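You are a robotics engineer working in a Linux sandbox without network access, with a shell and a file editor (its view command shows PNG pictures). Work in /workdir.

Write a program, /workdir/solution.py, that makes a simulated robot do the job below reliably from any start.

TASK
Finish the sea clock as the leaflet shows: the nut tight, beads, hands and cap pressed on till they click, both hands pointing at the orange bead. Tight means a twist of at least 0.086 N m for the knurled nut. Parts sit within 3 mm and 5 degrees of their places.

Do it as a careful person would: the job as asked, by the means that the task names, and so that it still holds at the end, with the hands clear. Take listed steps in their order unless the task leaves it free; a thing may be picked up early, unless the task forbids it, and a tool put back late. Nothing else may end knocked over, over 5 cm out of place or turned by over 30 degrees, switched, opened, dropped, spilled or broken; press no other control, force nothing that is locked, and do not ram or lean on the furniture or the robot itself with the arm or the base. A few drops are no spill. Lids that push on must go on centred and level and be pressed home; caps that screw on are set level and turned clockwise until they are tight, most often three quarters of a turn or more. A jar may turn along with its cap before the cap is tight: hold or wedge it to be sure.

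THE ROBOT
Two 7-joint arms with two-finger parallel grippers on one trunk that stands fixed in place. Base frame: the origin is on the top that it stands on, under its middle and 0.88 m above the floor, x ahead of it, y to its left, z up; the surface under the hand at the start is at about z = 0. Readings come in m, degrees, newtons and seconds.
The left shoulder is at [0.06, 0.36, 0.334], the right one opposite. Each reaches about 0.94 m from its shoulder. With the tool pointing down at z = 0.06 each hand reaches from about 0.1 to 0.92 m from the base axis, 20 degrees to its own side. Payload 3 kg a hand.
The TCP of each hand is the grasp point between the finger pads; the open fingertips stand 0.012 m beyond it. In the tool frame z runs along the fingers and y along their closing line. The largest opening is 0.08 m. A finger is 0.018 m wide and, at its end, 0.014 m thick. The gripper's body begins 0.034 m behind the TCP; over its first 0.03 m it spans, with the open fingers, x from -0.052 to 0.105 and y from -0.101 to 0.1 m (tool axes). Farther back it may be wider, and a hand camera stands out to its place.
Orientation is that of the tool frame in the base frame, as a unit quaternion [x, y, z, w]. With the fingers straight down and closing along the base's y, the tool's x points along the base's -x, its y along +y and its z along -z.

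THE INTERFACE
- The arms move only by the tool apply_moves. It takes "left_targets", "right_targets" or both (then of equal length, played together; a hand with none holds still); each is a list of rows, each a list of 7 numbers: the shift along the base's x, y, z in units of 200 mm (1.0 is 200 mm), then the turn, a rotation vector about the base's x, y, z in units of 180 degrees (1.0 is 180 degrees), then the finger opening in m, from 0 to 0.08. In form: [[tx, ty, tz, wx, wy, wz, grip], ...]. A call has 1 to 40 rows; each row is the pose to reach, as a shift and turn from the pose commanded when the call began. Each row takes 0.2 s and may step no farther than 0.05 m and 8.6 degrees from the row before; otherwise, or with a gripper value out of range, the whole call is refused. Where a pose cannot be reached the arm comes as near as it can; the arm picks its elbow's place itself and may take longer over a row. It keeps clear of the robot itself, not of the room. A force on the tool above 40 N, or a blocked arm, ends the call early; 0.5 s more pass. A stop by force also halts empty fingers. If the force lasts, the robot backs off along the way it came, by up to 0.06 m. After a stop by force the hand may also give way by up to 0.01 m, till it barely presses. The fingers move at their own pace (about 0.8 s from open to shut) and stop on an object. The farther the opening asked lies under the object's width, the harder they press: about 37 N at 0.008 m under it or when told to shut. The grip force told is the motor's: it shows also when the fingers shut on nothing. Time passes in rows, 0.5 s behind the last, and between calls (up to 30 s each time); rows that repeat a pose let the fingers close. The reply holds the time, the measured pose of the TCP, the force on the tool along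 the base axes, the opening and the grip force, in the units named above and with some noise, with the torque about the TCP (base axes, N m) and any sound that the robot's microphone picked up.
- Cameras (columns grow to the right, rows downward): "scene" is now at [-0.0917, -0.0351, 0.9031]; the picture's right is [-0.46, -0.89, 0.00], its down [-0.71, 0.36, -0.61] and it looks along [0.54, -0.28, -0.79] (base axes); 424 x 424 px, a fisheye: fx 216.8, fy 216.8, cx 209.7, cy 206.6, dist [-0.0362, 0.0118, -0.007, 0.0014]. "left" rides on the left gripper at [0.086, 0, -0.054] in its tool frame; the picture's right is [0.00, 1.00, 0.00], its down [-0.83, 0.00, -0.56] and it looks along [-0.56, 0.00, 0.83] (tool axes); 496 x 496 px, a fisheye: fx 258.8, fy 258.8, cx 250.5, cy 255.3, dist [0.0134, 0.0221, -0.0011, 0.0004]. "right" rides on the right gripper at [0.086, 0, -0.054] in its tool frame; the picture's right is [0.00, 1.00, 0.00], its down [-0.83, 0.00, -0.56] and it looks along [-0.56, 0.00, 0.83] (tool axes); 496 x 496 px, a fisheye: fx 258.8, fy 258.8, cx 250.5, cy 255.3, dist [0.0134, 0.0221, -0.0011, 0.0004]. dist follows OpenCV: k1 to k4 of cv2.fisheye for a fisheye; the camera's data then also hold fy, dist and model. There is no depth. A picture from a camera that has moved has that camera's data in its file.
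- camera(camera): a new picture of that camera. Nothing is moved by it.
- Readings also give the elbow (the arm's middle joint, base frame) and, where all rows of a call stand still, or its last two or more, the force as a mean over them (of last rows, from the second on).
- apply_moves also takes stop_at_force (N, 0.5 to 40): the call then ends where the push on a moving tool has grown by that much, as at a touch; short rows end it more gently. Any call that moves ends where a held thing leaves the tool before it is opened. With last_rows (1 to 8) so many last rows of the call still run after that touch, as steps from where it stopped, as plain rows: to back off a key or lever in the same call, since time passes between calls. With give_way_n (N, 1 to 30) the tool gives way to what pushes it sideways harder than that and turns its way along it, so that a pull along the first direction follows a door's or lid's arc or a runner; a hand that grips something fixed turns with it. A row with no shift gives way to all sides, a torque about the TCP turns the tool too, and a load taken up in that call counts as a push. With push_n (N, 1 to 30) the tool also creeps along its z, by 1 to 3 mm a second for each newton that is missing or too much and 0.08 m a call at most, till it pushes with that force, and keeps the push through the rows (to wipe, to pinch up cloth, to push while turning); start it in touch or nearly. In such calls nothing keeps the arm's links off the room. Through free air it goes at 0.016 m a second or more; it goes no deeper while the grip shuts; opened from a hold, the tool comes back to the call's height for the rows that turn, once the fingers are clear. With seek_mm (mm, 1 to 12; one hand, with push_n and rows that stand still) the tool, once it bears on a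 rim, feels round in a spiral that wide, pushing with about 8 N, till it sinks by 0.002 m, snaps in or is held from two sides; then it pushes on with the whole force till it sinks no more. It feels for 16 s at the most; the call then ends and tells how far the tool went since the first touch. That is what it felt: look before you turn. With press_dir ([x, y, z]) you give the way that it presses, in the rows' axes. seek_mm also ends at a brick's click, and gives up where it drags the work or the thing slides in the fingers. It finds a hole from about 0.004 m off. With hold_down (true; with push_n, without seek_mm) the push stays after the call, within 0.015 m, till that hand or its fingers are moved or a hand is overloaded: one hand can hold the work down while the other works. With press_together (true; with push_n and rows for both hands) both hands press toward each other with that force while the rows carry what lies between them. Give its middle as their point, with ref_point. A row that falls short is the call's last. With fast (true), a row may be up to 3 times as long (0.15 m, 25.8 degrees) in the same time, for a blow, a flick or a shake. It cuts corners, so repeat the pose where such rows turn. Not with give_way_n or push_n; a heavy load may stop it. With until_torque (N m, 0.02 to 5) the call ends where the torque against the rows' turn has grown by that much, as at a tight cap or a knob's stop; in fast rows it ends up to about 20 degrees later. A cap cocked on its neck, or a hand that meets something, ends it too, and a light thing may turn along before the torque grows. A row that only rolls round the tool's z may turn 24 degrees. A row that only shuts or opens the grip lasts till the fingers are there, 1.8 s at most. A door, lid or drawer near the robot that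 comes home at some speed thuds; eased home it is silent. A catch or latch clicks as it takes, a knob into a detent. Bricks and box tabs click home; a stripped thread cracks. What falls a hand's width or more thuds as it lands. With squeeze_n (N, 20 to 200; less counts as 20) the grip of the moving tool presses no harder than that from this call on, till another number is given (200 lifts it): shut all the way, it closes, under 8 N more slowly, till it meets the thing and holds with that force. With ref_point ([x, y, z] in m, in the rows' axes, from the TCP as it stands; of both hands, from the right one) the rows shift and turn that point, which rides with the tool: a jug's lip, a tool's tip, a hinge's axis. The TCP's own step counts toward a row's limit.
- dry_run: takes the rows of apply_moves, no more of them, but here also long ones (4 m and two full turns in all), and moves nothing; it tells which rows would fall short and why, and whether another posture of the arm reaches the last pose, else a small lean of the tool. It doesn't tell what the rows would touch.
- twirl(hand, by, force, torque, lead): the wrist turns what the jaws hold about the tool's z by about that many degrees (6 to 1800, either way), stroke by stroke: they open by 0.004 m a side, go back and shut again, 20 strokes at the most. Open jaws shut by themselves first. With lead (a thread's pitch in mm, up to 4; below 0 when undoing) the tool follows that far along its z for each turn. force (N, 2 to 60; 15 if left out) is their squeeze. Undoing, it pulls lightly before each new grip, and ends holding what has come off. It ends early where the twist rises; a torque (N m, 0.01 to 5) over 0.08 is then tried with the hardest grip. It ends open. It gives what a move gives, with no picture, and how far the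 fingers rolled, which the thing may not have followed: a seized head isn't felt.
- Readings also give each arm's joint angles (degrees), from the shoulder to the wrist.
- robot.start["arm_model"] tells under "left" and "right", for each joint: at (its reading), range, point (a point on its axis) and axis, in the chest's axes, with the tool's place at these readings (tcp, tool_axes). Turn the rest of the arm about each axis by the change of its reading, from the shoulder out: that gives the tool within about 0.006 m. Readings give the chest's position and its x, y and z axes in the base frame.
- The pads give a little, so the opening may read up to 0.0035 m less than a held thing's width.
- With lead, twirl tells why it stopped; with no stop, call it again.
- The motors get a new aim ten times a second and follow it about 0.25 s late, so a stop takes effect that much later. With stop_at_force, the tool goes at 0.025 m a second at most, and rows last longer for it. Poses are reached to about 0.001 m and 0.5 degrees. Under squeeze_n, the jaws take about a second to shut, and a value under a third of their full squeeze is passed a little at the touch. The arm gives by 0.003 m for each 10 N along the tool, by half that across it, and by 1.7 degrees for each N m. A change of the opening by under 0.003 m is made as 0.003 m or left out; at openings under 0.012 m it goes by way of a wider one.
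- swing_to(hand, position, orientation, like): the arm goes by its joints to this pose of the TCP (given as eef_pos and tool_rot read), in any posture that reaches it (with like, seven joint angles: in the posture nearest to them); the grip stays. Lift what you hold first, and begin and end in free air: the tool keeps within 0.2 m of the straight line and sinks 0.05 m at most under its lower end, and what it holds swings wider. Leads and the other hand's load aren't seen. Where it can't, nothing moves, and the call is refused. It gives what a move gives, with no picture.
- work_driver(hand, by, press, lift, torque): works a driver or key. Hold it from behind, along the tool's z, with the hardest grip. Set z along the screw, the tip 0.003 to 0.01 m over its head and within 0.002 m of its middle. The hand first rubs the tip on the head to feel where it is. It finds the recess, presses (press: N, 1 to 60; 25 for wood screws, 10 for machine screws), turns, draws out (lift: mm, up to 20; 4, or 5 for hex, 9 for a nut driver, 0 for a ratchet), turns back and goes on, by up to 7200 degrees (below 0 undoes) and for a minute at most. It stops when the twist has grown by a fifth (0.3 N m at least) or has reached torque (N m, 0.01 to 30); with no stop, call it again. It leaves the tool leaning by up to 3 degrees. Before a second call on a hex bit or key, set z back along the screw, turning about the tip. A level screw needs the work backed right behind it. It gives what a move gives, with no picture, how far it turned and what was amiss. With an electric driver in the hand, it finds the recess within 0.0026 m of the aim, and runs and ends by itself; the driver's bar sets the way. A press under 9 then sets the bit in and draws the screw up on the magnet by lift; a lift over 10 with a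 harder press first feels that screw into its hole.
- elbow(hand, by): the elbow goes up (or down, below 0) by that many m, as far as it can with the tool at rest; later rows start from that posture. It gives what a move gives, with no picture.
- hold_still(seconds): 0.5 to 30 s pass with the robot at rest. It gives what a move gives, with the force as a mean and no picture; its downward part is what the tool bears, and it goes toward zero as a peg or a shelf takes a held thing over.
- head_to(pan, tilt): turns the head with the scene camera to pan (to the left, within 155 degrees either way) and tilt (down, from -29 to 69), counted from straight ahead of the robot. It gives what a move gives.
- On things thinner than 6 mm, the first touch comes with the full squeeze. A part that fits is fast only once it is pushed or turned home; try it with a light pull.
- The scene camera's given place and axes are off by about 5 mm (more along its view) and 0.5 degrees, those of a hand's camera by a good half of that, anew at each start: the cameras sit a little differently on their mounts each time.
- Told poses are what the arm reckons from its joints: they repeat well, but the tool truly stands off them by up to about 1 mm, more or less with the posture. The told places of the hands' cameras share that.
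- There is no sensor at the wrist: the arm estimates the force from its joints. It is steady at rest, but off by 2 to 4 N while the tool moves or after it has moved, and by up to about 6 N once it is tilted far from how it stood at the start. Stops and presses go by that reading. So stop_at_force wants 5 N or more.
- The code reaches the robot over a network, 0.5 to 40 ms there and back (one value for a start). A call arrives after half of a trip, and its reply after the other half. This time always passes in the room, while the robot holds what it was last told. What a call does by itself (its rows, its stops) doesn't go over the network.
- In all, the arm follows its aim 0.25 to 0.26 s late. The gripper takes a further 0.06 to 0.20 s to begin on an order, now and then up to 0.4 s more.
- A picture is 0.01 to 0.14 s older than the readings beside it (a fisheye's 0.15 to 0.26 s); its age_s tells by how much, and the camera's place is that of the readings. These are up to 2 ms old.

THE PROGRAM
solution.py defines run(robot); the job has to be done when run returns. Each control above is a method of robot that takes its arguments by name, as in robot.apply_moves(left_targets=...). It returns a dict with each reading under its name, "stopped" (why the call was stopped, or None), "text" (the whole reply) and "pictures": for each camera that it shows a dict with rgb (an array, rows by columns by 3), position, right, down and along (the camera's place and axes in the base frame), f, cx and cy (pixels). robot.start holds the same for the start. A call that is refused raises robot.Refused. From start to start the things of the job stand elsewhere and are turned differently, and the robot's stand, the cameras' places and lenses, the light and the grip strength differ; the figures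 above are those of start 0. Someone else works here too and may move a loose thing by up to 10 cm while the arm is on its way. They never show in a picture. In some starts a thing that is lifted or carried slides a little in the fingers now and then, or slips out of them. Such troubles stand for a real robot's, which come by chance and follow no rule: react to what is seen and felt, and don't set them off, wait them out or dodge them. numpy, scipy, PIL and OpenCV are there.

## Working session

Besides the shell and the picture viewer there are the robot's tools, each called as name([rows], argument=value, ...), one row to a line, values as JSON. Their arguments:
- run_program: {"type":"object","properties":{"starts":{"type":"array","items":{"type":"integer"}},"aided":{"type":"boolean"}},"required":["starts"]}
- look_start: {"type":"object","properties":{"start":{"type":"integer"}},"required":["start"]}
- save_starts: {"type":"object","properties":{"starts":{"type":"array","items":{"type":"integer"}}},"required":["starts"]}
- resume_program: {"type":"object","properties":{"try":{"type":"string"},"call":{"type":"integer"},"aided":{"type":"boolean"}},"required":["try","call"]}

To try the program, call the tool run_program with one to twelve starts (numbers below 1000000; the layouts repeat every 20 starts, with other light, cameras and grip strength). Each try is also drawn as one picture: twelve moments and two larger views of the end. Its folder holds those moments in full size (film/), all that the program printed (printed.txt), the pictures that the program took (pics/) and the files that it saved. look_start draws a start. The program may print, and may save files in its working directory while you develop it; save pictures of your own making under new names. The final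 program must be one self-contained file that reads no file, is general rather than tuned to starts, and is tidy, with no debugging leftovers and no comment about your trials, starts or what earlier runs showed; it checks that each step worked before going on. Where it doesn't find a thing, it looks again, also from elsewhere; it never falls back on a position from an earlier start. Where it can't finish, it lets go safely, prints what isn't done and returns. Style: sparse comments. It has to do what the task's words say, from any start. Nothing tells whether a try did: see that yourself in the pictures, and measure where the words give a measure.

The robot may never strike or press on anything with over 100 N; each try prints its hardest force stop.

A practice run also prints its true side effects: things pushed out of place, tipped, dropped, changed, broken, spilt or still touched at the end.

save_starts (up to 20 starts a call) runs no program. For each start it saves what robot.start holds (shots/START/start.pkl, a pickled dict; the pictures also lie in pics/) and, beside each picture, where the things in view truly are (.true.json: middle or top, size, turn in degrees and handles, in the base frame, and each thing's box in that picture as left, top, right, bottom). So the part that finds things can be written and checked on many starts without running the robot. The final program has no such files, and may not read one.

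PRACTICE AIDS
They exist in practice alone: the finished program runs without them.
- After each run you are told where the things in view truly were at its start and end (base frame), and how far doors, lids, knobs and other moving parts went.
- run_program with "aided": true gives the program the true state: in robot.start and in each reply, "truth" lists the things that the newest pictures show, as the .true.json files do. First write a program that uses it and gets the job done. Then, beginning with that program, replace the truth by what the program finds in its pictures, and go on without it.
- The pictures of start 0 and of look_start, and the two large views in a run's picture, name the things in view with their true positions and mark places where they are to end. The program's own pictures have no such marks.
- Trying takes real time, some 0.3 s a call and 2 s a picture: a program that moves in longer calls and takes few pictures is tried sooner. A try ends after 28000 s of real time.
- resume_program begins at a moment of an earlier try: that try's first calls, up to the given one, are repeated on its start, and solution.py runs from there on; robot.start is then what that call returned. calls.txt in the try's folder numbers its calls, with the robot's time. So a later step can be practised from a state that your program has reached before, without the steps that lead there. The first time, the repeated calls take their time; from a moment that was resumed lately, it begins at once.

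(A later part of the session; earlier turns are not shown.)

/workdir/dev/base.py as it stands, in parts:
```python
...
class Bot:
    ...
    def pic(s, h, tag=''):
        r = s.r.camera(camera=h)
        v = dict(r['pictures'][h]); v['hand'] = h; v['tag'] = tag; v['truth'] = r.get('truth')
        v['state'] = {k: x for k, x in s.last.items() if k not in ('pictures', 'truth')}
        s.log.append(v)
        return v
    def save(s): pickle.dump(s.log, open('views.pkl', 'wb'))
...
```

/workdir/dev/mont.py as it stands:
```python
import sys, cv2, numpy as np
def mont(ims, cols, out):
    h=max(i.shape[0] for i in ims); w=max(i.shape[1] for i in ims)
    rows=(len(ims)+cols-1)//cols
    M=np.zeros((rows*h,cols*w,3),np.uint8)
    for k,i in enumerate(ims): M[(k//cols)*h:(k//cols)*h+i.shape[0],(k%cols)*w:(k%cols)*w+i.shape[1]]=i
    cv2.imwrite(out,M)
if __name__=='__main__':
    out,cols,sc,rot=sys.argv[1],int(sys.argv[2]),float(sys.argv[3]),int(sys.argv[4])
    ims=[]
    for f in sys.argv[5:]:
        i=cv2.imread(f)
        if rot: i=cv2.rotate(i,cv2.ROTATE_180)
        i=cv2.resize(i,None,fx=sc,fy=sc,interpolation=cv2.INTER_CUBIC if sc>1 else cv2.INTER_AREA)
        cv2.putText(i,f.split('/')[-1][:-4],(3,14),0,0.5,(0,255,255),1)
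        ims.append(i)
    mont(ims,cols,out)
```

```bash
cd /workdir; grep -v "^\(left\|right\) \[" runs/005_start0/printed.txt | cut -c1-420; grep "^\(left\|right\) \[" runs/005_start0/printed.txt | sed "s/{'stopped': None, 'text': //; s/', '.*//" | cut -c1-260
```

```text
((0.03, 0, 0.2), 0, 30) t 3.4 [0.299, 0.0039, 0.1996] [0.001, 0.966, 0.0, -0.26] F [-0.7, 0.1, 2.7] T [0.01, -0.29, -0.16] w 0.0799 0.1 stop None []
[35.8, 3.6, 12.7, 134.3, 23.7, 65.0, 34.3]
((0.03, 0, 0.15), 0, 0) t 5.2 [0.299, 0.0041, 0.1508] [-0.003, 1.0, 0.001, 0.0] F [0.1, 2.7, 0.9] T [-0.4, -0.1, 0.16] w 0.0799 0.1 stop None []
[40.1, 0.4, 16.6, 149.8, -0.2, 29.8, 56.6]
((0.0, 0, 0.1), 0, 0) t 6.5 [0.269, 0.0034, 0.0993] [0.003, 1.0, -0.001, -0.001] F [0.2, 1.1, 0.5] T [-0.03, -0.17, 0.01] w 0.0799 0.1 stop None []
[42.0, 7.3, 16.9, 152.5, -5.9, 20.7, 64.6]
((0.05, 0.05, 0.1), 0, 0) t 7.8 [0.3197, 0.0542, 0.1] [-0.002, 1.0, 0.0, -0.001] F [-2.1, 3.3, 1.4] T [-0.41, -0.29, 0.03] w 0.0799 0.0 stop None []
[41.9, 15.5, 14.9, 139.4, -9.0, 25.9, 64.1]
((0.05, -0.05, 0.1), 0, 0) t 9.4 [0.3184, -0.0457, 0.1003] [0.002, 1.0, 0.0, 0.004] F [-0.7, 0.0, 1.6] T [-0.17, -0.1, 0.06] w 0.0799 0.0 stop None []
[35.3, 5.5, 14.3, 155.1, -5.1, 19.3, 54.7]
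((-0.05, 0, 0.1), 0, 0) t 10.9 [0.219, 0.0043, 0.1004] [-0.002, 1.0, 0.003, -0.001] F [-0.5, 0.8, 1.1] T [-0.09, -0.2, -0.06] w 0.0799 0.0 stop None []
[44.0, 4.5, 21.3, 156.7, -4.5, 18.9, 69.3]
((0.0, 0, 0.1), -45, 0) t 13.1 [0.2687, 0.0035, 0.0998] [0.383, 0.924, -0.003, 0.0] F [-1.9, -1.7, 0.0] T [0.03, -0.42, 0.01] w 0.0799 0.0 stop None []
[45.3, 7.2, 13.9, 152.4, -4.9, 21.0, 108.8]
((0.0, 0, 0.1), -90, 0) t 15.5 [0.2696, 0.0047, 0.0997] [0.706, 0.708, 0.003, -0.003] F [-1.3, 2.6, 1.8] T [-0.37, -0.28, 0.02] w 0.0799 0.1 stop None []
[133.3, 21.2, -65.6, 149.7, 44.9, 28.1, 118.1]
((0.0, 0, 0.1), 0, 0) t 18.8 [0.2686, 0.0036, 0.1004] [0.002, 1.0, 0.0, 0.002] F [-2.0, -0.8, 1.2] T [-0.01, -0.35, -0.02] w 0.0799 0.0 stop None []
[117.2, 12.1, -52.3, 151.7, 25.0, 22.7, 42.6]
((0.0, 0, 0.1), 45, 0) t 20.9 [0.269, 0.0041, 0.1001] [-0.382, 0.924, -0.001, 0.001] F [-1.1, 1.0, 1.5] T [-0.16, -0.22, 0.0] w 0.0799 0.0 stop None []
[106.3, 9.8, -42.6, 152.1, 17.9, 21.5, 2.5]
((0.0, 0, 0.1), 90, 0) t 23.1 [0.2687, 0.0037, 0.0997] [0.708, -0.707, -0.001, 0.0] F [-0.9, 1.8, 0.5] T [-0.2, -0.19, -0.13] w 0.0799 0.0 stop None []
[98.5, 8.8, -35.6, 152.3, 14.7, 21.1, -40.6]
((0.0, 0, 0.1), 135, 0) t 25.2 [0.269, 0.0035, 0.0997] [0.924, -0.382, -0.001, 0.0] F [0.4, 0.4, 1.3] T [-0.17, -0.17, -0.05] w 0.0799 0.0 stop None []
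[94.0, 8.3, -31.6, 152.3, 12.5, 21.1, -84.0]
((0.0, 0, 0.1), 179, 0) t 27.4 [0.2695, 0.0046, 0.1002] [1.0, -0.01, 0.0, 0.001] F [-0.7, 1.2, 2.8] T [-0.28, -0.28, 0.04] w 0.0799 0.1 stop None []
[85.6, 7.7, -23.8, 152.3, 8.6, 20.9, -124.9]
((0.0, 0, 0.1), 90, 25) t 30.7 [0.2687, 0.0037, 0.1] [0.69, -0.69, 0.154, 0.155] F [0.3, 2.1, 2.3] T [-0.1, 0.08, 0.06] w 0.0799 0.1 stop None []
[104.9, 19.1, -39.9, 136.6, 1.8, 51.6, -27.5]
((0.0, 0, 0.1), 0, 30) t 34.1 [0.2695, 0.0045, 0.1004] [0.0, 0.966, -0.003, -0.258] F [1.1, -0.4, 2.9] T [-0.13, -0.29, -0.02] w 0.0799 0.0 stop None []
[98.0, 20.1, -44.9, 137.0, 44.6, 59.1, 18.5]
((0.03, 0, 0.12), 0, -20) t 36.4 [0.299, 0.004, 0.1199] [0.0, 0.985, -0.001, 0.175] F [-0.3, 1.3, 0.2] T [-0.32, -0.3, -0.15] w 0.0799 0.1 stop None []
[140.1, 21.8, -72.7, 155.6, 10.2, 10.7, 60.1]
 t 39.9 [0.2688, 0.0036, 0.1195] [-0.001, 1.0, 0.0, -0.002] F [-0.4, 2.1, 1.3] T [-0.23, -0.35, 0.04] w 0.05 0.1 stop None []
 t 41.8 [0.2689, 0.0035, 0.1194] [-0.001, 1.0, 0.0, -0.002] F [-0.4, 2.0, 1.4] T [-0.23, -0.35, 0.04] w 0.0299 0.1 stop None []
 t 43.8 [0.2689, 0.0035, 0.1194] [-0.001, 1.0, 0.0, -0.002] F [-0.3, 2.1, 1.4] T [-0.23, -0.34, 0.04] w 0.0151 0.1 stop None []
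 t 45.5 [0.2689, 0.0035, 0.1194] [-0.001, 1.0, 0.0, -0.002] F [-0.4, 2.0, 1.3] T [-0.23, -0.34, 0.04] w 0.0 28.3 stop None []
park t 51.9 [0.2198, -0.4988, 0.4501] [0.001, 1.0, -0.002, -0.002] F [-0.3, 2.2, 0.6] T [-0.44, -0.18, -0.18] w 0.0796 0.0 stop None []
[33.9, -86.8, -28.9, 145.7, -32.7, 116.8, 16.2] [-0.176, -0.5669, 0.4239]
((0.03, 0, 0.2), 0, 30) t 55.1 [0.2994, 0.0039, 0.1999] [0.002, 0.966, 0.0, -0.258] F [0.5, -1.9, -2.1] T [0.16, 0.32, -0.15] w 0.0799 0.0 stop None []
[12.2, 3.1, 35.8, 135.5, 22.2, 64.6, 34.4]
((0.03, 0, 0.15), 0, 0) t 56.9 [0.2989, 0.0039, 0.15] [-0.002, 1.0, -0.002, -0.002] F [1.4, -1.5, 0.3] T [0.03, 0.14, 0.11] w 0.0799 0.0 stop None []
[16.3, -0.7, 39.9, 151.0, 1.4, 29.4, 55.2]
((0.0, 0, 0.1), 0, 0) t 58.2 [0.2691, 0.0046, 0.1001] [-0.002, 1.0, 0.002, 0.001] F [1.3, -3.7, -0.1] T [0.27, 0.23, -0.01] w 0.0799 0.1 stop None []
[19.3, 7.9, 37.5, 153.5, -14.0, 20.9, 69.9]
((0.05, 0.05, 0.1), 0, 0) t 59.5 [0.3192, 0.0538, 0.1001] [0.003, 1.0, 0.002, 0.001] F [1.2, -2.5, -0.3] T [0.02, 0.15, -0.08] w 0.0799 0.0 stop None []
[12.4, 6.0, 35.2, 155.7, -10.8, 19.8, 57.2]
((0.05, -0.05, 0.1), 0, 0) t 61.1 [0.3192, -0.0459, 0.0997] [0.002, 1.0, -0.003, -0.001] F [1.3, -0.4, -1.7] T [-0.08, 0.14, 0.14] w 0.0799 0.0 stop None []
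[20.9, 17.4, 33.7, 140.4, -21.2, 26.4, 72.3]
((-0.05, 0, 0.1), 0, 0) t 62.6 [0.219, 0.0043, 0.1008] [-0.003, 1.0, 0.0, 0.001] F [2.2, -2.1, -1.4] T [0.07, 0.25, 0.15] w 0.0799 0.0 stop None []
[21.5, 4.5, 42.3, 157.9, -9.8, 18.9, 73.3]
((0.0, 0, 0.1), 45, 0) t 64.8 [0.2682, 0.0034, 0.0993] [-0.381, 0.925, 0.001, -0.001] F [1.6, -2.1, -1.3] T [0.08, 0.36, -0.07] w 0.0799 0.0 stop None []
[25.0, 7.6, 32.4, 153.4, -11.5, 20.7, 112.8]
((0.0, 0, 0.1), 90, 0) t 67.2 [0.2691, 0.0042, 0.1002] [0.708, -0.707, 0.003, 0.001] F [2.0, -1.9, -1.6] T [0.3, 0.33, -0.08] w 0.0799 0.1 stop None []
[135.1, 20.6, -67.6, 151.1, 44.4, 27.5, 118.2]
((0.0, 0, 0.1), 0, 0) t 70.6 [0.2699, 0.0041, 0.1001] [-0.001, 1.0, 0.001, 0.002] F [1.0, -1.0, -2.4] T [-0.06, 0.18, -0.12] w 0.0799 0.0 stop None []
[117.9, 11.4, -53.6, 152.9, 24.2, 22.1, 42.4]
((0.0, 0, 0.1), -45, 0) t 72.7 [0.2688, 0.004, 0.1001] [0.383, 0.924, 0.001, 0.002] F [1.8, -2.3, -0.4] T [0.13, 0.22, -0.06] w 0.0799 0.0 stop None []
[107.2, 8.8, -44.1, 153.5, 16.8, 20.8, 2.6]
((0.0, 0, 0.1), -90, 0) t 74.9 [0.2683, 0.0037, 0.0997] [0.706, 0.708, -0.001, -0.001] F [2.8, -1.4, -0.5] T [0.01, 0.33, 0.04] w 0.0799 0.1 stop None []
[100.3, 8.1, -37.8, 153.4, 14.4, 20.9, -40.6]
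((0.0, 0, 0.1), -135, 0) t 77.0 [0.2693, 0.0038, 0.1003] [0.924, 0.383, 0.001, -0.002] F [1.9, -1.5, -2.4] T [-0.07, 0.25, -0.06] w 0.0799 0.0 stop None []
[91.5, 7.2, -29.9, 153.5, 9.8, 20.7, -82.4]
((0.0, 0, 0.1), -179, 0) t 79.2 [0.2696, 0.0045, 0.0998] [1.0, 0.009, -0.002, 0.0] F [1.6, -1.6, -1.2] T [0.11, 0.21, -0.06] w 0.0799 0.1 stop None []
[87.8, 7.0, -26.5, 153.6, 9.4, 20.4, -126.4]
((0.0, 0, 0.1), -90, 25) t 82.5 [0.2688, 0.0041, 0.1] [0.691, 0.69, 0.154, -0.153] F [0.3, -1.0, -0.9] T [0.05, -0.17, -0.01] w 0.0799 0.1 stop None []
[106.4, 18.4, -41.7, 138.1, 1.5, 50.7, -27.5]
((0.0, 0, 0.1), 0, 30) t 85.9 [0.2688, 0.0036, 0.0997] [0.001, 0.966, -0.002, -0.26] F [1.2, -0.5, -1.7] T [-0.06, 0.31, -0.08] w 0.0799 0.0 stop None []
[97.5, 18.9, -44.7, 138.5, 44.5, 58.2, 17.6]
((0.03, 0, 0.12), 0, -20) t 88.2 [0.2989, 0.0045, 0.1203] [-0.003, 0.985, 0.0, 0.174] F [-0.7, -1.7, -0.3] T [0.09, 0.01, 0.04] w 0.0799 0.1 stop None []
[141.4, 20.9, -74.7, 156.9, 8.5, 10.0, 61.1]
 t 91.7 [0.2695, 0.0037, 0.1202] [0.003, 1.0, 0.001, 0.003] F [1.7, -0.1, 0.3] T [0.08, 0.29, -0.15] w 0.05 0.1 stop None []
 t 93.4 [0.2695, 0.0037, 0.1201] [0.003, 1.0, 0.001, 0.003] F [1.6, -0.1, 0.2] T [0.09, 0.28, -0.15] w 0.0299 0.1 stop None []
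 t 95.2 [0.2695, 0.0037, 0.1201] [0.003, 1.0, 0.001, 0.003] F [1.5, -0.2, 0.2] T [0.09, 0.28, -0.14] w 0.0151 0.1 stop None []
 t 96.9 [0.2694, 0.0037, 0.1201] [0.003, 1.0, 0.001, 0.003] F [1.6, -0.1, 0.2] T [0.09, 0.28, -0.15] w 0.0 28.6 stop None []
park t 101.0 [0.28, 0.0889, 0.2437] [0.009, 1.0, 0.0, 0.003] F [0.1, -2.6, -0.5] T [0.14, 0.13, 0.07] w 0.0799 0.1 stop stopped in row 1 (left hand): the arm was blocked (forearm on something outside); the commanded pose is now the measured one ['the left forearm leant on something, up to 24 N', 'hardest press of base, trunk or arm so far: 113 N', 'stops so far: 2', 'stopped in row 1 (left hand): the arm was blocked 
[98.1, -40.9, -49.5, 159.0, -37.2, 56.3, 78.3] [0.146, 0.5159, 0.6079]
right [0.19, 0.286, 0.02] 0 "right hand would fall short: row 2 (row 2: the arm would meet the robot's body; short by 0.051 m and 0.0 degrees; no clear posture reaches the last pose from here; it does with the tool turned by [21.0, 21.0, 0.0] degrees about the
right [0.19, 0.286, 0.02] 90 'right hand would fall short: row 4 (row 4: the arm would meet the other arm; short by 0.074 m and 19.0 degrees; no clear posture reaches the last pose from here)
right [0.19, 0.286, 0.02] -90 'right hand would fall short: row 3, 4 (row 3: the arm would meet the other arm; short by 0.007 m and 2.0 degrees; no clear posture reaches the last pose from here)
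right [0.19, 0.286, 0.02] 170 'right hand would fall short: row 6 (row 6: the arm would meet the other arm; short by 0.015 m and 8.0 degrees; no clear posture reaches the last pose from here; it does with the tool turned by [3.0, 15.0, 0.0] degrees about the b
right [0.173, -0.284, 0.014] 0 'right hand would fall short: row 2 (row 2: joint 4 at its end (1 is at the shoulder); short by 0.157 m and 0.0 degrees; no clear posture reaches the last pose from here)
right [0.173, -0.284, 0.014] 90 'right hand would fall short: row 3, 4 (row 3: joint 4 at its end (1 is at the shoulder); short by 0.066 m and 17.0 degrees; no clear posture reaches the last pose from here)
right [0.173, -0.284, 0.014] -90 'right hand would fall short: row 3, 4 (row 3: joint 4 at its end (1 is at the shoulder); short by 0.068 m and 17.0 degrees; no clear posture reaches the last pose from here)
right [0.173, -0.284, 0.014] 170 'right hand would fall short: row 4, 5, 6 (row 4: joint 4 at its end (1 is at the shoulder); short by 0.037 m and 17.0 degrees; no clear posture reaches the last pose from here; it does with the tool turned by [5.0, 30.0, 0.0] 
right [0.17, 0.225, 0.014] 0 "right hand would fall short: row 2 (row 2: the arm would meet the robot's body; short by 0.007 m and 0.0 degrees; no clear posture reaches the last pose from here; it does with the tool turned by [-11.0, 11.0, 0.0] degrees about t
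right [0.17, 0.225, 0.014] 90 'every row is in reach
right [0.17, 0.225, 0.014] -90 "right hand would fall short: row 4 (row 4: the arm would meet the robot's body; short by 0.056 m and 17.0 degrees; no clear posture reaches the last pose from here; it does with the tool turned by [0.0, 15.0, 0.0] degrees about 
right [0.17, 0.225, 0.014] 170 'every row is in reach
right [0.19, 0.33, 0.045] 0 "right hand would fall short: row 2 (row 2: the arm would meet the robot's body; short by 0.088 m and 0.0 degrees; no clear posture reaches the last pose from here)", 'right hand would fall short': "row 2 (row 2: the arm would meet 
right [0.19, 0.33, 0.045] 90 "right hand would fall short: row 3, 4 (row 3: the arm would meet the robot's body; short by 0.031 m and 8.0 degrees; no clear posture reaches the last pose from here)", 'right hand would fall short': "row 3, 4 (row 3: the arm woul
right [0.19, 0.33, 0.045] -90 'right hand would fall short: row 3, 4 (row 3: the arm would meet the other arm; short by 0.041 m and 11.0 degrees; no clear posture reaches the last pose from here)
right [0.19, 0.33, 0.045] 170 'right hand would fall short: row 5, 6 (row 5: the arm would meet the other arm; short by 0.054 m and 25.0 degrees; no clear posture reaches the last pose from here; it does with the tool turned by [5.0, 30.0, 0.0] degrees about t
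right [0.317, 0.365, 0.014] 0 'right hand would fall short: row 2, 3 (row 2: the arm would meet the other arm; short by 0.136 m and 0.0 degrees; another posture of the arm reaches the last pose)
right [0.317, 0.365, 0.014] 90 'right hand would fall short: row 2, 3, 4 (row 2: the arm would meet the other arm; short by 0.068 m and 16.0 degrees; another posture of the arm reaches the last pose)
right [0.317, 0.365, 0.014] -90 'right hand would fall short: row 2, 3, 4 (row 2: the arm would meet the other arm; short by 0.068 m and 15.0 degrees; another posture of the arm reaches the last pose)
right [0.317, 0.365, 0.014] 170 'right hand would fall short: row 3, 4, 5, 6 (row 3: the arm would meet the other arm; short by 0.068 m and 28.0 degrees; another posture of the arm reaches the last pose)
right [0.171, 0.57, 0.014] 0 'right hand would fall short: row 2, 3, 4 (row 2: the arm would meet the other arm; short by 0.088 m and 0.0 degrees; no clear posture reaches the last pose from here)
right [0.171, 0.57, 0.014] 90 'right hand would fall short: row 2, 3, 4 (row 2: the arm would meet the other arm; short by 0.084 m and 12.0 degrees; no clear posture reaches the last pose from here)
right [0.171, 0.57, 0.014] -90 'right hand would fall short: row 2, 3, 4 (row 2: the arm would meet the other arm; short by 0.091 m and 13.0 degrees; no clear posture reaches the last pose from here)
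right [0.171, 0.57, 0.014] 170 'right hand would fall short: row 3, 4, 5, 6 (row 3: the arm would meet the other arm; short by 0.081 m and 22.0 degrees; no clear posture reaches the last pose from here)
left [0.19, 0.286, 0.02] 0 'left hand would fall short: row 2 (row 2: joint 4 at its end (1 is at the shoulder); short by 0.148 m and 0.0 degrees; no clear posture reaches the last pose from here)
left [0.19, 0.286, 0.02] 90 'left hand would fall short: row 3, 4 (row 3: joint 4 at its end (1 is at the shoulder); short by 0.063 m and 17.0 degrees; no clear posture reaches the last pose from here)
left [0.19, 0.286, 0.02] -90 'left hand would fall short: row 3, 4 (row 3: joint 4 at its end (1 is at the shoulder); short by 0.063 m and 17.0 degrees; no clear posture reaches the last pose from here)
left [0.19, 0.286, 0.02] 170 'left hand would fall short: row 4, 5, 6 (row 4: joint 4 at its end (1 is at the shoulder); short by 0.034 m and 16.0 degrees; no clear posture reaches the last pose from here; it does with the tool turned by [3.0, 15.0, 0.0] degre
left [0.173, -0.284, 0.014] 0 "left hand would fall short: row 2 (row 2: the arm would meet the robot's body; short by 0.047 m and 0.0 degrees; no clear posture reaches the last pose from here)", 'left hand would fall short': "row 2 (row 2: the arm would meet 
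left [0.173, -0.284, 0.014] 90 "left hand would fall short: row 3, 4 (row 3: the arm would meet the robot's body; short by 0.011 m and 3.0 degrees; no clear posture reaches the last pose from here)", 'left hand would fall short': "row 3, 4 (row 3: the arm woul
left [0.173, -0.284, 0.014] -90 "left hand would fall short: row 4 (row 4: the arm would meet the robot's body; short by 0.083 m and 21.0 degrees; no clear posture reaches the last pose from here)", 'left hand would fall short': "row 4 (row 4: the arm would me
left [0.173, -0.284, 0.014] 170 "left hand would fall short: row 3, 4, 5, 6 (row 3: the arm would meet the robot's body; short by 0.004 m and 2.0 degrees; no clear posture reaches the last pose from here; it does with the tool turned by [5.0, 30.0, 0.0] degree
left [0.17, 0.225, 0.014] 0 'left hand would fall short: row 2 (row 2: joint 4 at its end (1 is at the shoulder); short by 0.088 m and 0.0 degrees; no clear posture reaches the last pose from here; it does with the tool turned by [0.0, 15.0, 0.0] degrees about
left [0.17, 0.225, 0.014] 90 'left hand would fall short: row 3, 4 (row 3: joint 4 at its end (1 is at the shoulder); short by 0.012 m and 3.0 degrees; another posture of the arm reaches the last pose)
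left [0.17, 0.225, 0.014] -90 'left hand would fall short: row 3, 4 (row 3: joint 4 at its end (1 is at the shoulder); short by 0.011 m and 3.0 degrees; no clear posture reaches the last pose from here; it does with the tool turned by [0.0, 15.0, 0.0] degrees 
left [0.17, 0.225, 0.014] 170 'left hand would fall short: row 5, 6 (row 5: joint 4, 7 at its end (1 is at the shoulder); short by 0.043 m and 23.0 degrees; another posture of the arm reaches the last pose)
left [0.19, 0.33, 0.045] 0 'left hand would fall short: row 1, 2 (row 1: joint 4 at its end (1 is at the shoulder); short by 0.006 m and 0.0 degrees; no clear posture reaches the last pose from here)
left [0.19, 0.33, 0.045] 90 'left hand would fall short: row 2, 3, 4 (row 2: joint 4 at its end (1 is at the shoulder); short by 0.005 m and 1.0 degrees; no clear posture reaches the last pose from here)
left [0.19, 0.33, 0.045] -90 'left hand would fall short: row 2, 3, 4 (row 2: joint 4 at its end (1 is at the shoulder); short by 0.005 m and 1.0 degrees; no clear posture reaches the last pose from here)
left [0.19, 0.33, 0.045] 170 'left hand would fall short: row 3, 4, 5, 6 (row 3: joint 4 at its end (1 is at the shoulder); short by 0.005 m and 2.0 degrees; no clear posture reaches the last pose from here; it does with the tool turned by [5.0, 30.0, 0.0] deg
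left [0.317, 0.365, 0.014] 0 'every row is in reach
left [0.317, 0.365, 0.014] 90 'every row is in reach
left [0.317, 0.365, 0.014] -90 'every row is in reach
left [0.317, 0.365, 0.014] 170 'every row is in reach
left [0.171, 0.57, 0.014] 0 'left hand would fall short: row 2, 3, 4 (row 2: joint 4 at its end (1 is at the shoulder); short by 0.12 m and 0.0 degrees; another posture of the arm reaches the last pose)
left [0.171, 0.57, 0.014] 90 'left hand would fall short: row 2, 3, 4 (row 2: joint 4 at its end (1 is at the shoulder); short by 0.12 m and 18.0 degrees; another posture of the arm reaches the last pose)
left [0.171, 0.57, 0.014] -90 'left hand would fall short: row 2, 3, 4 (row 2: joint 4 at its end (1 is at the shoulder); short by 0.12 m and 18.0 degrees; another posture of the arm reaches the last pose)
left [0.171, 0.57, 0.014] 170 'left hand would fall short: row 2, 3, 4, 5, 6 (row 2: joint 4 at its end (1 is at the shoulder); short by 0.021 m and 6.0 degrees; another posture of the arm reaches the last pose)
```

View /workdir/runs/005_start0/film.png

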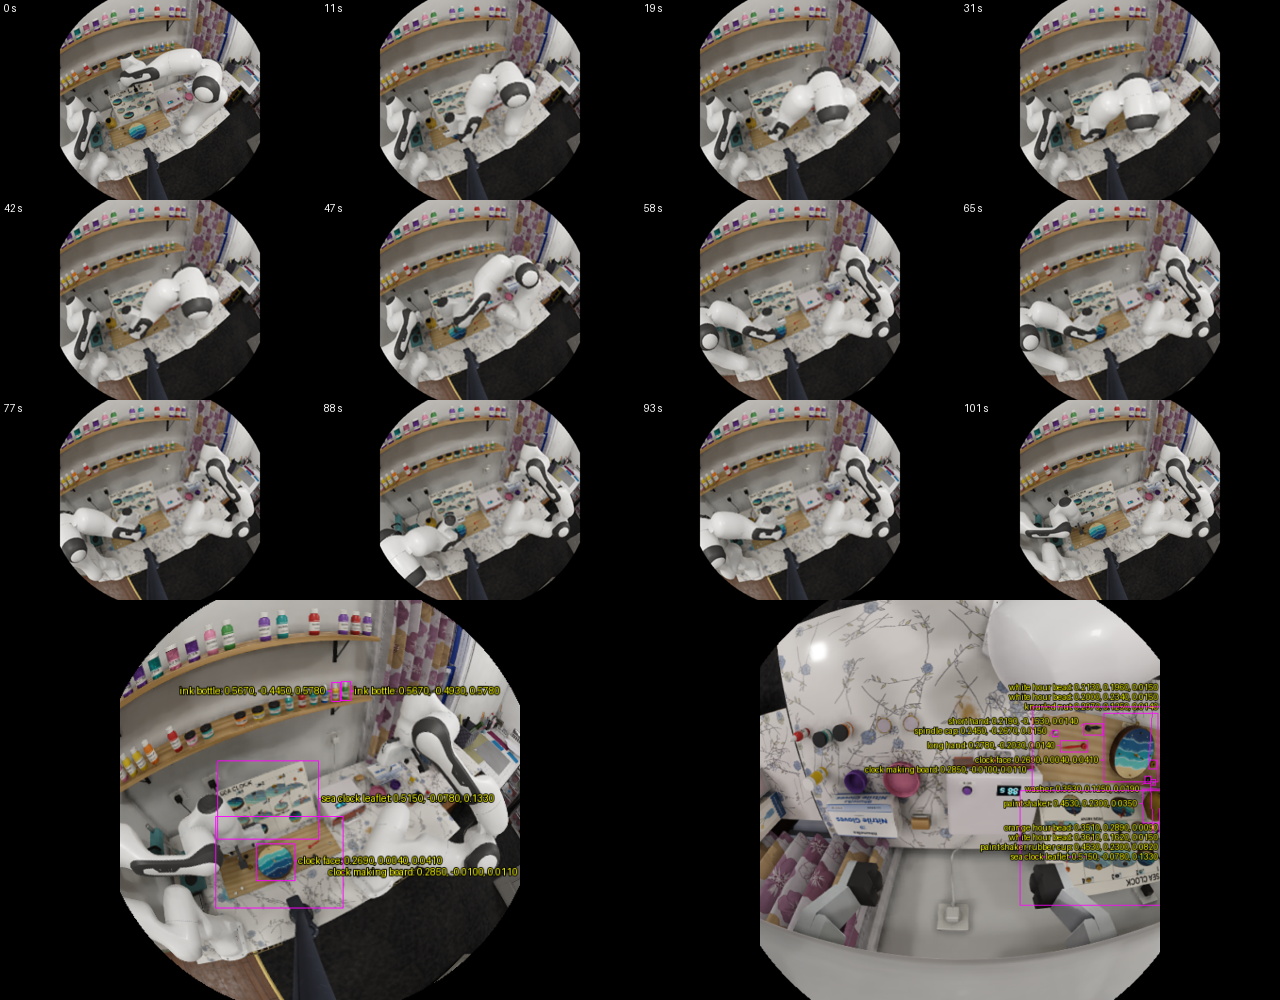

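```bash
cd /workdir && cat > dev/ex3.py <<'EOF'
def run(robot):
    b = Bot(robot)
    for pan, tilt in ((0, 60), (0, 20), (45, 40), (90, 40), (150, 45), (-45, 40), (-90, 40), (-150, 45)):
        b.last = robot.head_to(pan=pan, tilt=tilt); robot.hold_still(seconds=0.5)
        b.pic('scene')
    b.save()
EOF
cat dev/base.py dev/ex3.py > solution.py
```

```text
(no output)
```

run_program(starts=[2], aided=true)

```text
start 2: the program ran to its end; ended at 22 s after 24 calls; force stops 0; side effects: none; picture: runs/006_start2/film.png
truly, at the start (base frame, m): clock face middle [0.246, 0.01, 0.041], turned 5.0 degrees; washer middle [0.353, 0.125, 0.019], turned -90.0 degrees; knurled nut middle [0.297, 0.125, 0.014], turned -90.0 degrees; short hand middle [0.244, -0.147, 0.014], turned -13.0 degrees; long hand middle [0.328, -0.195, 0.014], turned -90.0 degrees; spindle cap middle [0.264, -0.297, 0.015], turned 116.0 degrees; orange hour bead middle [0.367, 0.29, 0.006], turned 178.0 degrees; white hour bead middle [0.359, 0.169, 0.015], turned 75.0 degrees; white hour bead middle [0.236, 0.216, 0.015], turned 95.0 degrees; white hour bead middle [0.201, 0.144, 0.015], turned 64.0 degrees; resin stirrer head middle [0.396, 0.45, 0.299], slid to 0.0 (shut 0.0, open 0.11); sea clock leaflet middle [0.51, -0.064, 0.133], turned -91.0 degrees; resin stirrer plug middle [0.673, 0.35, 0.24], turned -90.0 degrees; resin stirrer paddle middle [0.348, 0.45, 0.184], turned to 0.0 degrees (shut 0.0, open 360.0); paint shaker plug middle [0.673, 0.15, 0.24], turned -90.0 degrees; paint shaker rubber cup middle [0.453, 0.23, 0.082], slid to -0.0 (shut 0.0, open 0.004)
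truly, at the end (base frame, m): clock face middle [0.246, 0.01, 0.041], turned 5.0 degrees; washer middle [0.353, 0.125, 0.019], turned -90.0 degrees; knurled nut middle [0.297, 0.125, 0.014], turned -90.0 degrees; short hand middle [0.244, -0.147, 0.014], turned -13.0 degrees; long hand middle [0.328, -0.195, 0.014], turned -90.0 degrees; spindle cap middle [0.264, -0.297, 0.015], turned 116.0 degrees; orange hour bead middle [0.367, 0.29, 0.006], turned 178.0 degrees; white hour bead middle [0.359, 0.169, 0.015], turned 75.0 degrees; white hour bead middle [0.236, 0.216, 0.015], turned 95.0 degrees; white hour bead middle [0.201, 0.144, 0.015], turned 64.0 degrees; resin stirrer head middle [0.396, 0.45, 0.299], slid to 0.0 (shut 0.0, open 0.11); sea clock leaflet middle [0.51, -0.064, 0.133], turned -91.0 degrees; resin stirrer plug middle [0.673, 0.35, 0.24], turned -90.0 degrees; resin stirrer paddle middle [0.348, 0.45, 0.184], turned to 0.0 degrees (shut 0.0, open 360.0); paint shaker plug middle [0.673, 0.15, 0.24], turned -90.0 degrees; paint shaker rubber cup middle [0.453, 0.23, 0.082], slid to -0.0 (shut 0.0, open 0.004)
truly, parts that move: resin stirrer head slides from 0 (shut) to 110 (open) mm: 0 at the start, 0 to 0 on the way, 0 at the end; resin stirrer paddle turns from 0 (shut) to 360 (open) degrees: 0 at the start, 0 to 0 on the way, 0 at the end; paint shaker rubber cup slides from 0 (shut) to 4 (open) mm: -0 at the start, -0 to -0 on the way, -0 at the end
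```

```bash
cd /workdir; R=$(ls -d runs/*start2 | tail -1); echo $R; python3 dev/mont.py /tmp/a.png 4 1.15 0 $(ls $R/pics/*scene.png | tail -8); python3 -c "
import pickle
L=pickle.load(open('$R/views.pkl','rb'))
seen={}
for v in L:
    print(v['position'])
    t=v['truth']; t=t['things'] if isinstance(t,dict) else t
    for x in t:
        seen[(x['name'],tuple(x['centre']))]=x
for k,x in seen.items(): print(k,x.get('size'),x.get('yaw'),x.get('foot_top_z'))
"
```

```text
runs/006_start2
[-0.0915  0.      0.8935]
[-0.0635  0.      0.9534]
[-0.0978  0.062   0.9211]
[-0.16    0.0877  0.9211]
[-0.2326  0.0417  0.9134]
[-0.0978 -0.062   0.9211]
[-0.1601 -0.0878  0.9211]
[-0.2326 -0.0419  0.9135]
('clock face', (0.246, 0.01, 0.041)) [0.164, 0.164, 0.064] 5.0 [0.009, 0.073]
('washer', (0.353, 0.125, 0.019)) [0.023, 0.023, 0.003] -90.0 [0.017, 0.02]
('knurled nut', (0.297, 0.125, 0.014)) [0.024, 0.024, 0.009] -90.0 [0.009, 0.018]
('short hand', (0.244, -0.147, 0.014)) [0.016, 0.054, 0.01] -13.0 [0.009, 0.019]
('long hand', (0.328, -0.195, 0.014)) [0.016, 0.078, 0.01] -90.0 [0.009, 0.019]
('spindle cap', (0.264, -0.297, 0.015)) [0.013, 0.013, 0.012] 116.0 [0.009, 0.021]
('orange hour bead', (0.367, 0.29, 0.006)) [0.015, 0.015, 0.012] 178.0 [0.0, 0.012]
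('white hour bead', (0.359, 0.169, 0.015)) [0.015, 0.015, 0.012] 75.0 [0.009, 0.021]
('white hour bead', (0.236, 0.216, 0.015)) [0.015, 0.015, 0.012] 95.0 [0.009, 0.021]
('white hour bead', (0.201, 0.144, 0.015)) [0.015, 0.015, 0.012] 64.0 [0.009, 0.021]
('resin stirrer head', (0.396, 0.45, 0.299)) None None None
('sea clock leaflet', (0.51, -0.064, 0.133)) [0.42, 0.193, 0.265] -91.0 [0.0, 0.265]
('resin stirrer plug', (0.673, 0.35, 0.24)) [0.036, 0.04, 0.043] -90.0 [0.22, 0.26]
('resin stirrer paddle', (0.348, 0.45, 0.184)) None None None
('paint shaker plug', (0.673, 0.15, 0.24)) [0.036, 0.04, 0.043] -90.0 [0.22, 0.26]
('paint shaker rubber cup', (0.453, 0.23, 0.082)) None None None
```

View /tmp/a.png

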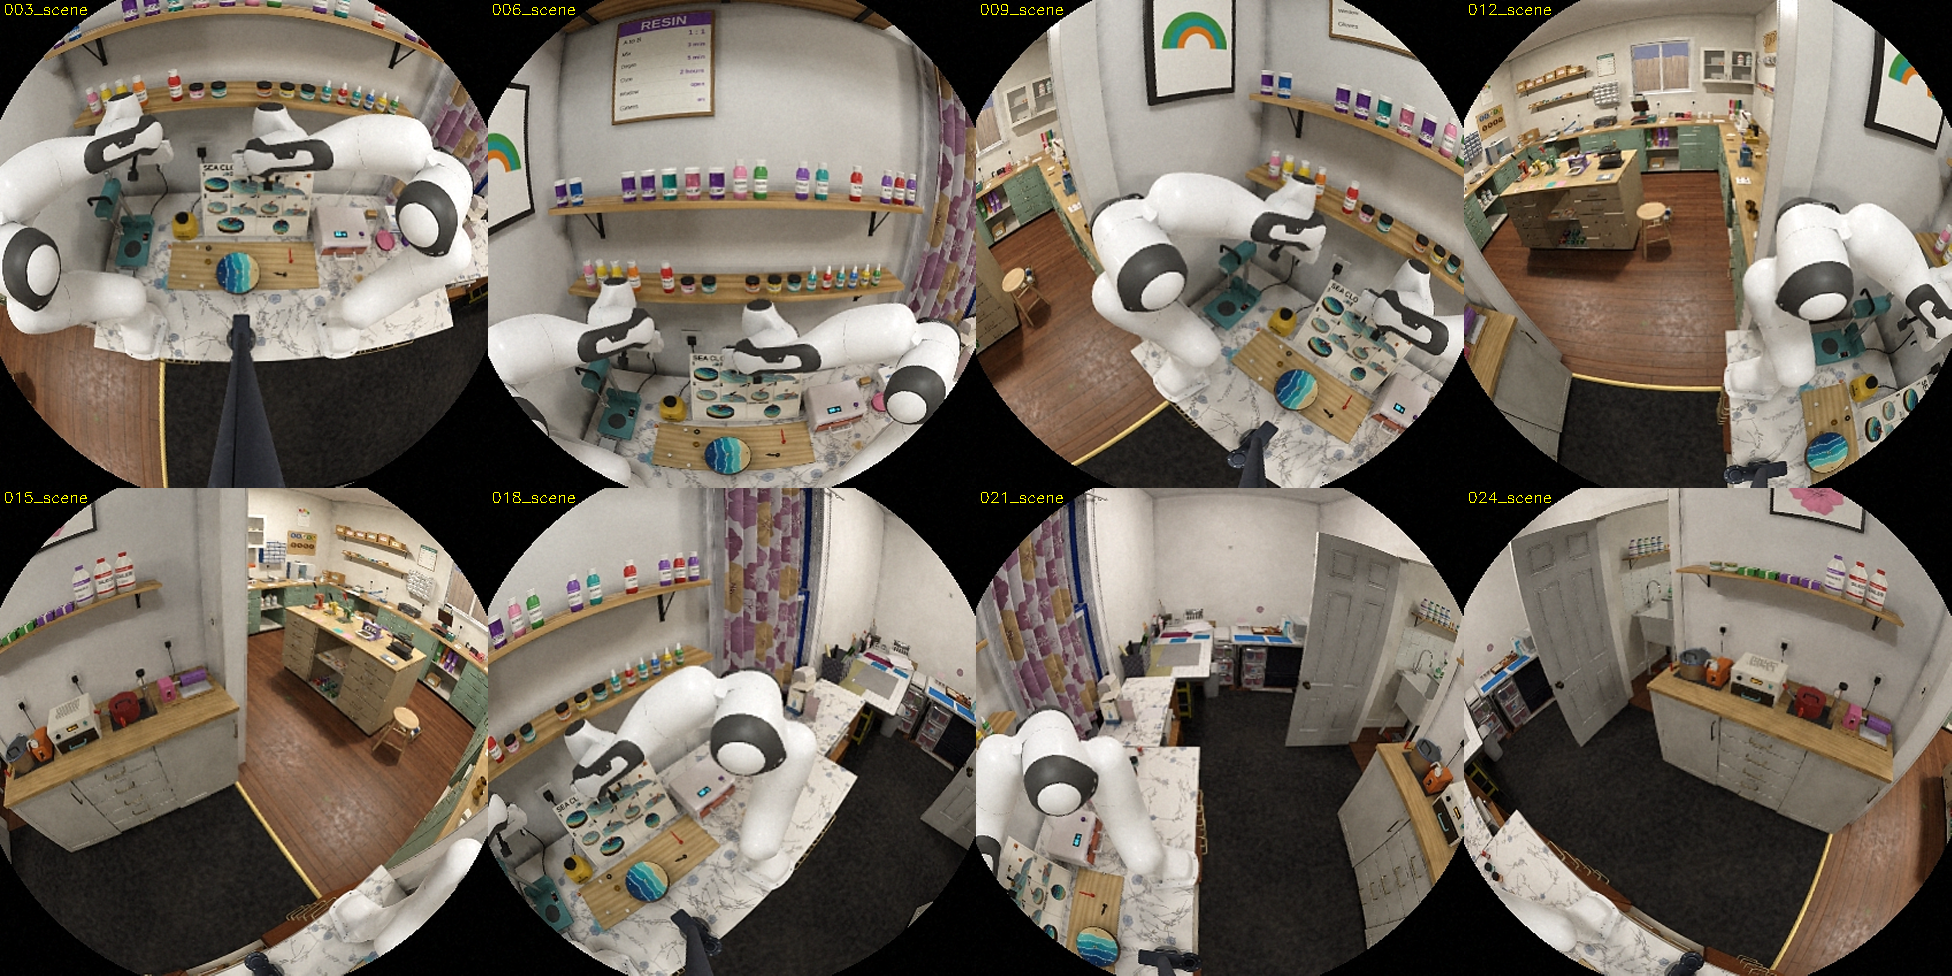

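```bash
cd /workdir && cat > dev/vis.py <<'EOF'
import numpy as np, cv2, pickle, json
from scipy.spatial.transform import Rotation as Rot
from scipy.optimize import least_squares

class View:
    def __init__(s, pic, fix=np.zeros(6)):
        s.pic = pic
        s.rgb = np.asarray(pic['rgb'])
        U, _, Vt = np.linalg.svd(np.column_stack([pic['right'], pic['down'], pic['along']]))
        s.R0, s.C0 = U @ Vt, np.array(pic['position'], float)
        s.f = np.array([pic['f'], pic['fy']]); s.c = np.array([pic['cx'], pic['cy']]); s.k = np.array(pic['dist'])
        s.correct(fix)
    def correct(s, fix):
        s.C = s.C0 + s.R0 @ fix[:3]; s.R = s.R0 @ Rot.from_rotvec(fix[3:]).as_matrix()
    def bend(s, t):
        t2 = t * t
        return t * (1 + t2 * (s.k[0] + t2 * (s.k[1] + t2 * (s.k[2] + t2 * s.k[3]))))
    def project(s, P):
        q = (np.asarray(P) - s.C) @ s.R
        r = np.hypot(q[..., 0], q[..., 1]) + 1e-12
        return q[..., :2] * (s.bend(np.arctan2(r, q[..., 2])) / r)[..., None] * s.f + s.c
    def ray(s, px):
        m = (np.asarray(px, float) - s.c) / s.f
        d = np.linalg.norm(m, axis=-1) + 1e-12
        t = d.copy()
        for _ in range(12): t += d - s.bend(t)
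        return np.concatenate([m * (np.sin(t) / d)[..., None], np.cos(t)[..., None]], -1) @ s.R.T
    def on_plane(s, px, z):
        d = s.ray(px)
        return s.C + d * ((z - s.C[2]) / d[..., 2])[..., None]
    def ortho(s, c, half, res, z):
        hx, hy = (half, half) if np.isscalar(half) else half
        X, Y = np.meshgrid(c[0] - np.arange(-hx, hx, res), c[1] - np.arange(-hy, hy, res), indexing='ij')
        P = np.stack([X, Y, np.full_like(X, z)], -1)
        px = s.project(P).astype(np.float32)
        return cv2.remap(s.rgb, px[..., 0], px[..., 1], cv2.INTER_CUBIC), P
def save(n, im): cv2.imwrite(n, cv2.cvtColor(np.clip(im,0,255).astype(np.uint8), cv2.COLOR_RGB2BGR) if im.ndim == 3 else im)
def tile(ims, cols):
    h=max(i.shape[0] for i in ims); w=max(i.shape[1] for i in ims)
    rows=(len(ims)+cols-1)//cols
    M=np.zeros((rows*h,cols*w,3),np.uint8)
    for k,i in enumerate(ims):
        if i.ndim==2: i=np.dstack([i]*3)
        M[(k//cols)*h:(k//cols)*h+i.shape[0],(k%cols)*w:(k%cols)*w+i.shape[1]]=np.clip(i,0,255)
    return M
EOF
cat > /tmp/t.py <<'EOF'
import sys; sys.path.insert(0,'/workdir/dev')
from vis import *
L=pickle.load(open('/workdir/runs/006_start2/views.pkl','rb'))
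ims=[]
for v in (L[0],L[2]):
    im,P=View(v).ortho((0.3,0.0),(0.45,0.9),0.001,0.0)
    for x in np.arange(-0.1,0.75,0.1): 
        r=int((0.75-x)/0.001); cv2.line(im,(0,r),(1800,r),(255,0,0),1); cv2.putText(im,'%.1f'%x,(0,r),0,0.6,(255,0,0),2)
    for y in np.arange(-0.8,0.9,0.1):
        r=int((0.9-y)/0.001); cv2.line(im,(r,0),(r,900),(255,0,0),1); cv2.putText(im,'%.1f'%y,(r,20),0,0.6,(255,0,0),2)
    ims.append(im)
save('/tmp/a.png',cv2.resize(tile(ims,1),None,fx=0.75,fy=0.75))
EOF
python3 /tmp/t.py
```

```text
(no output)
```

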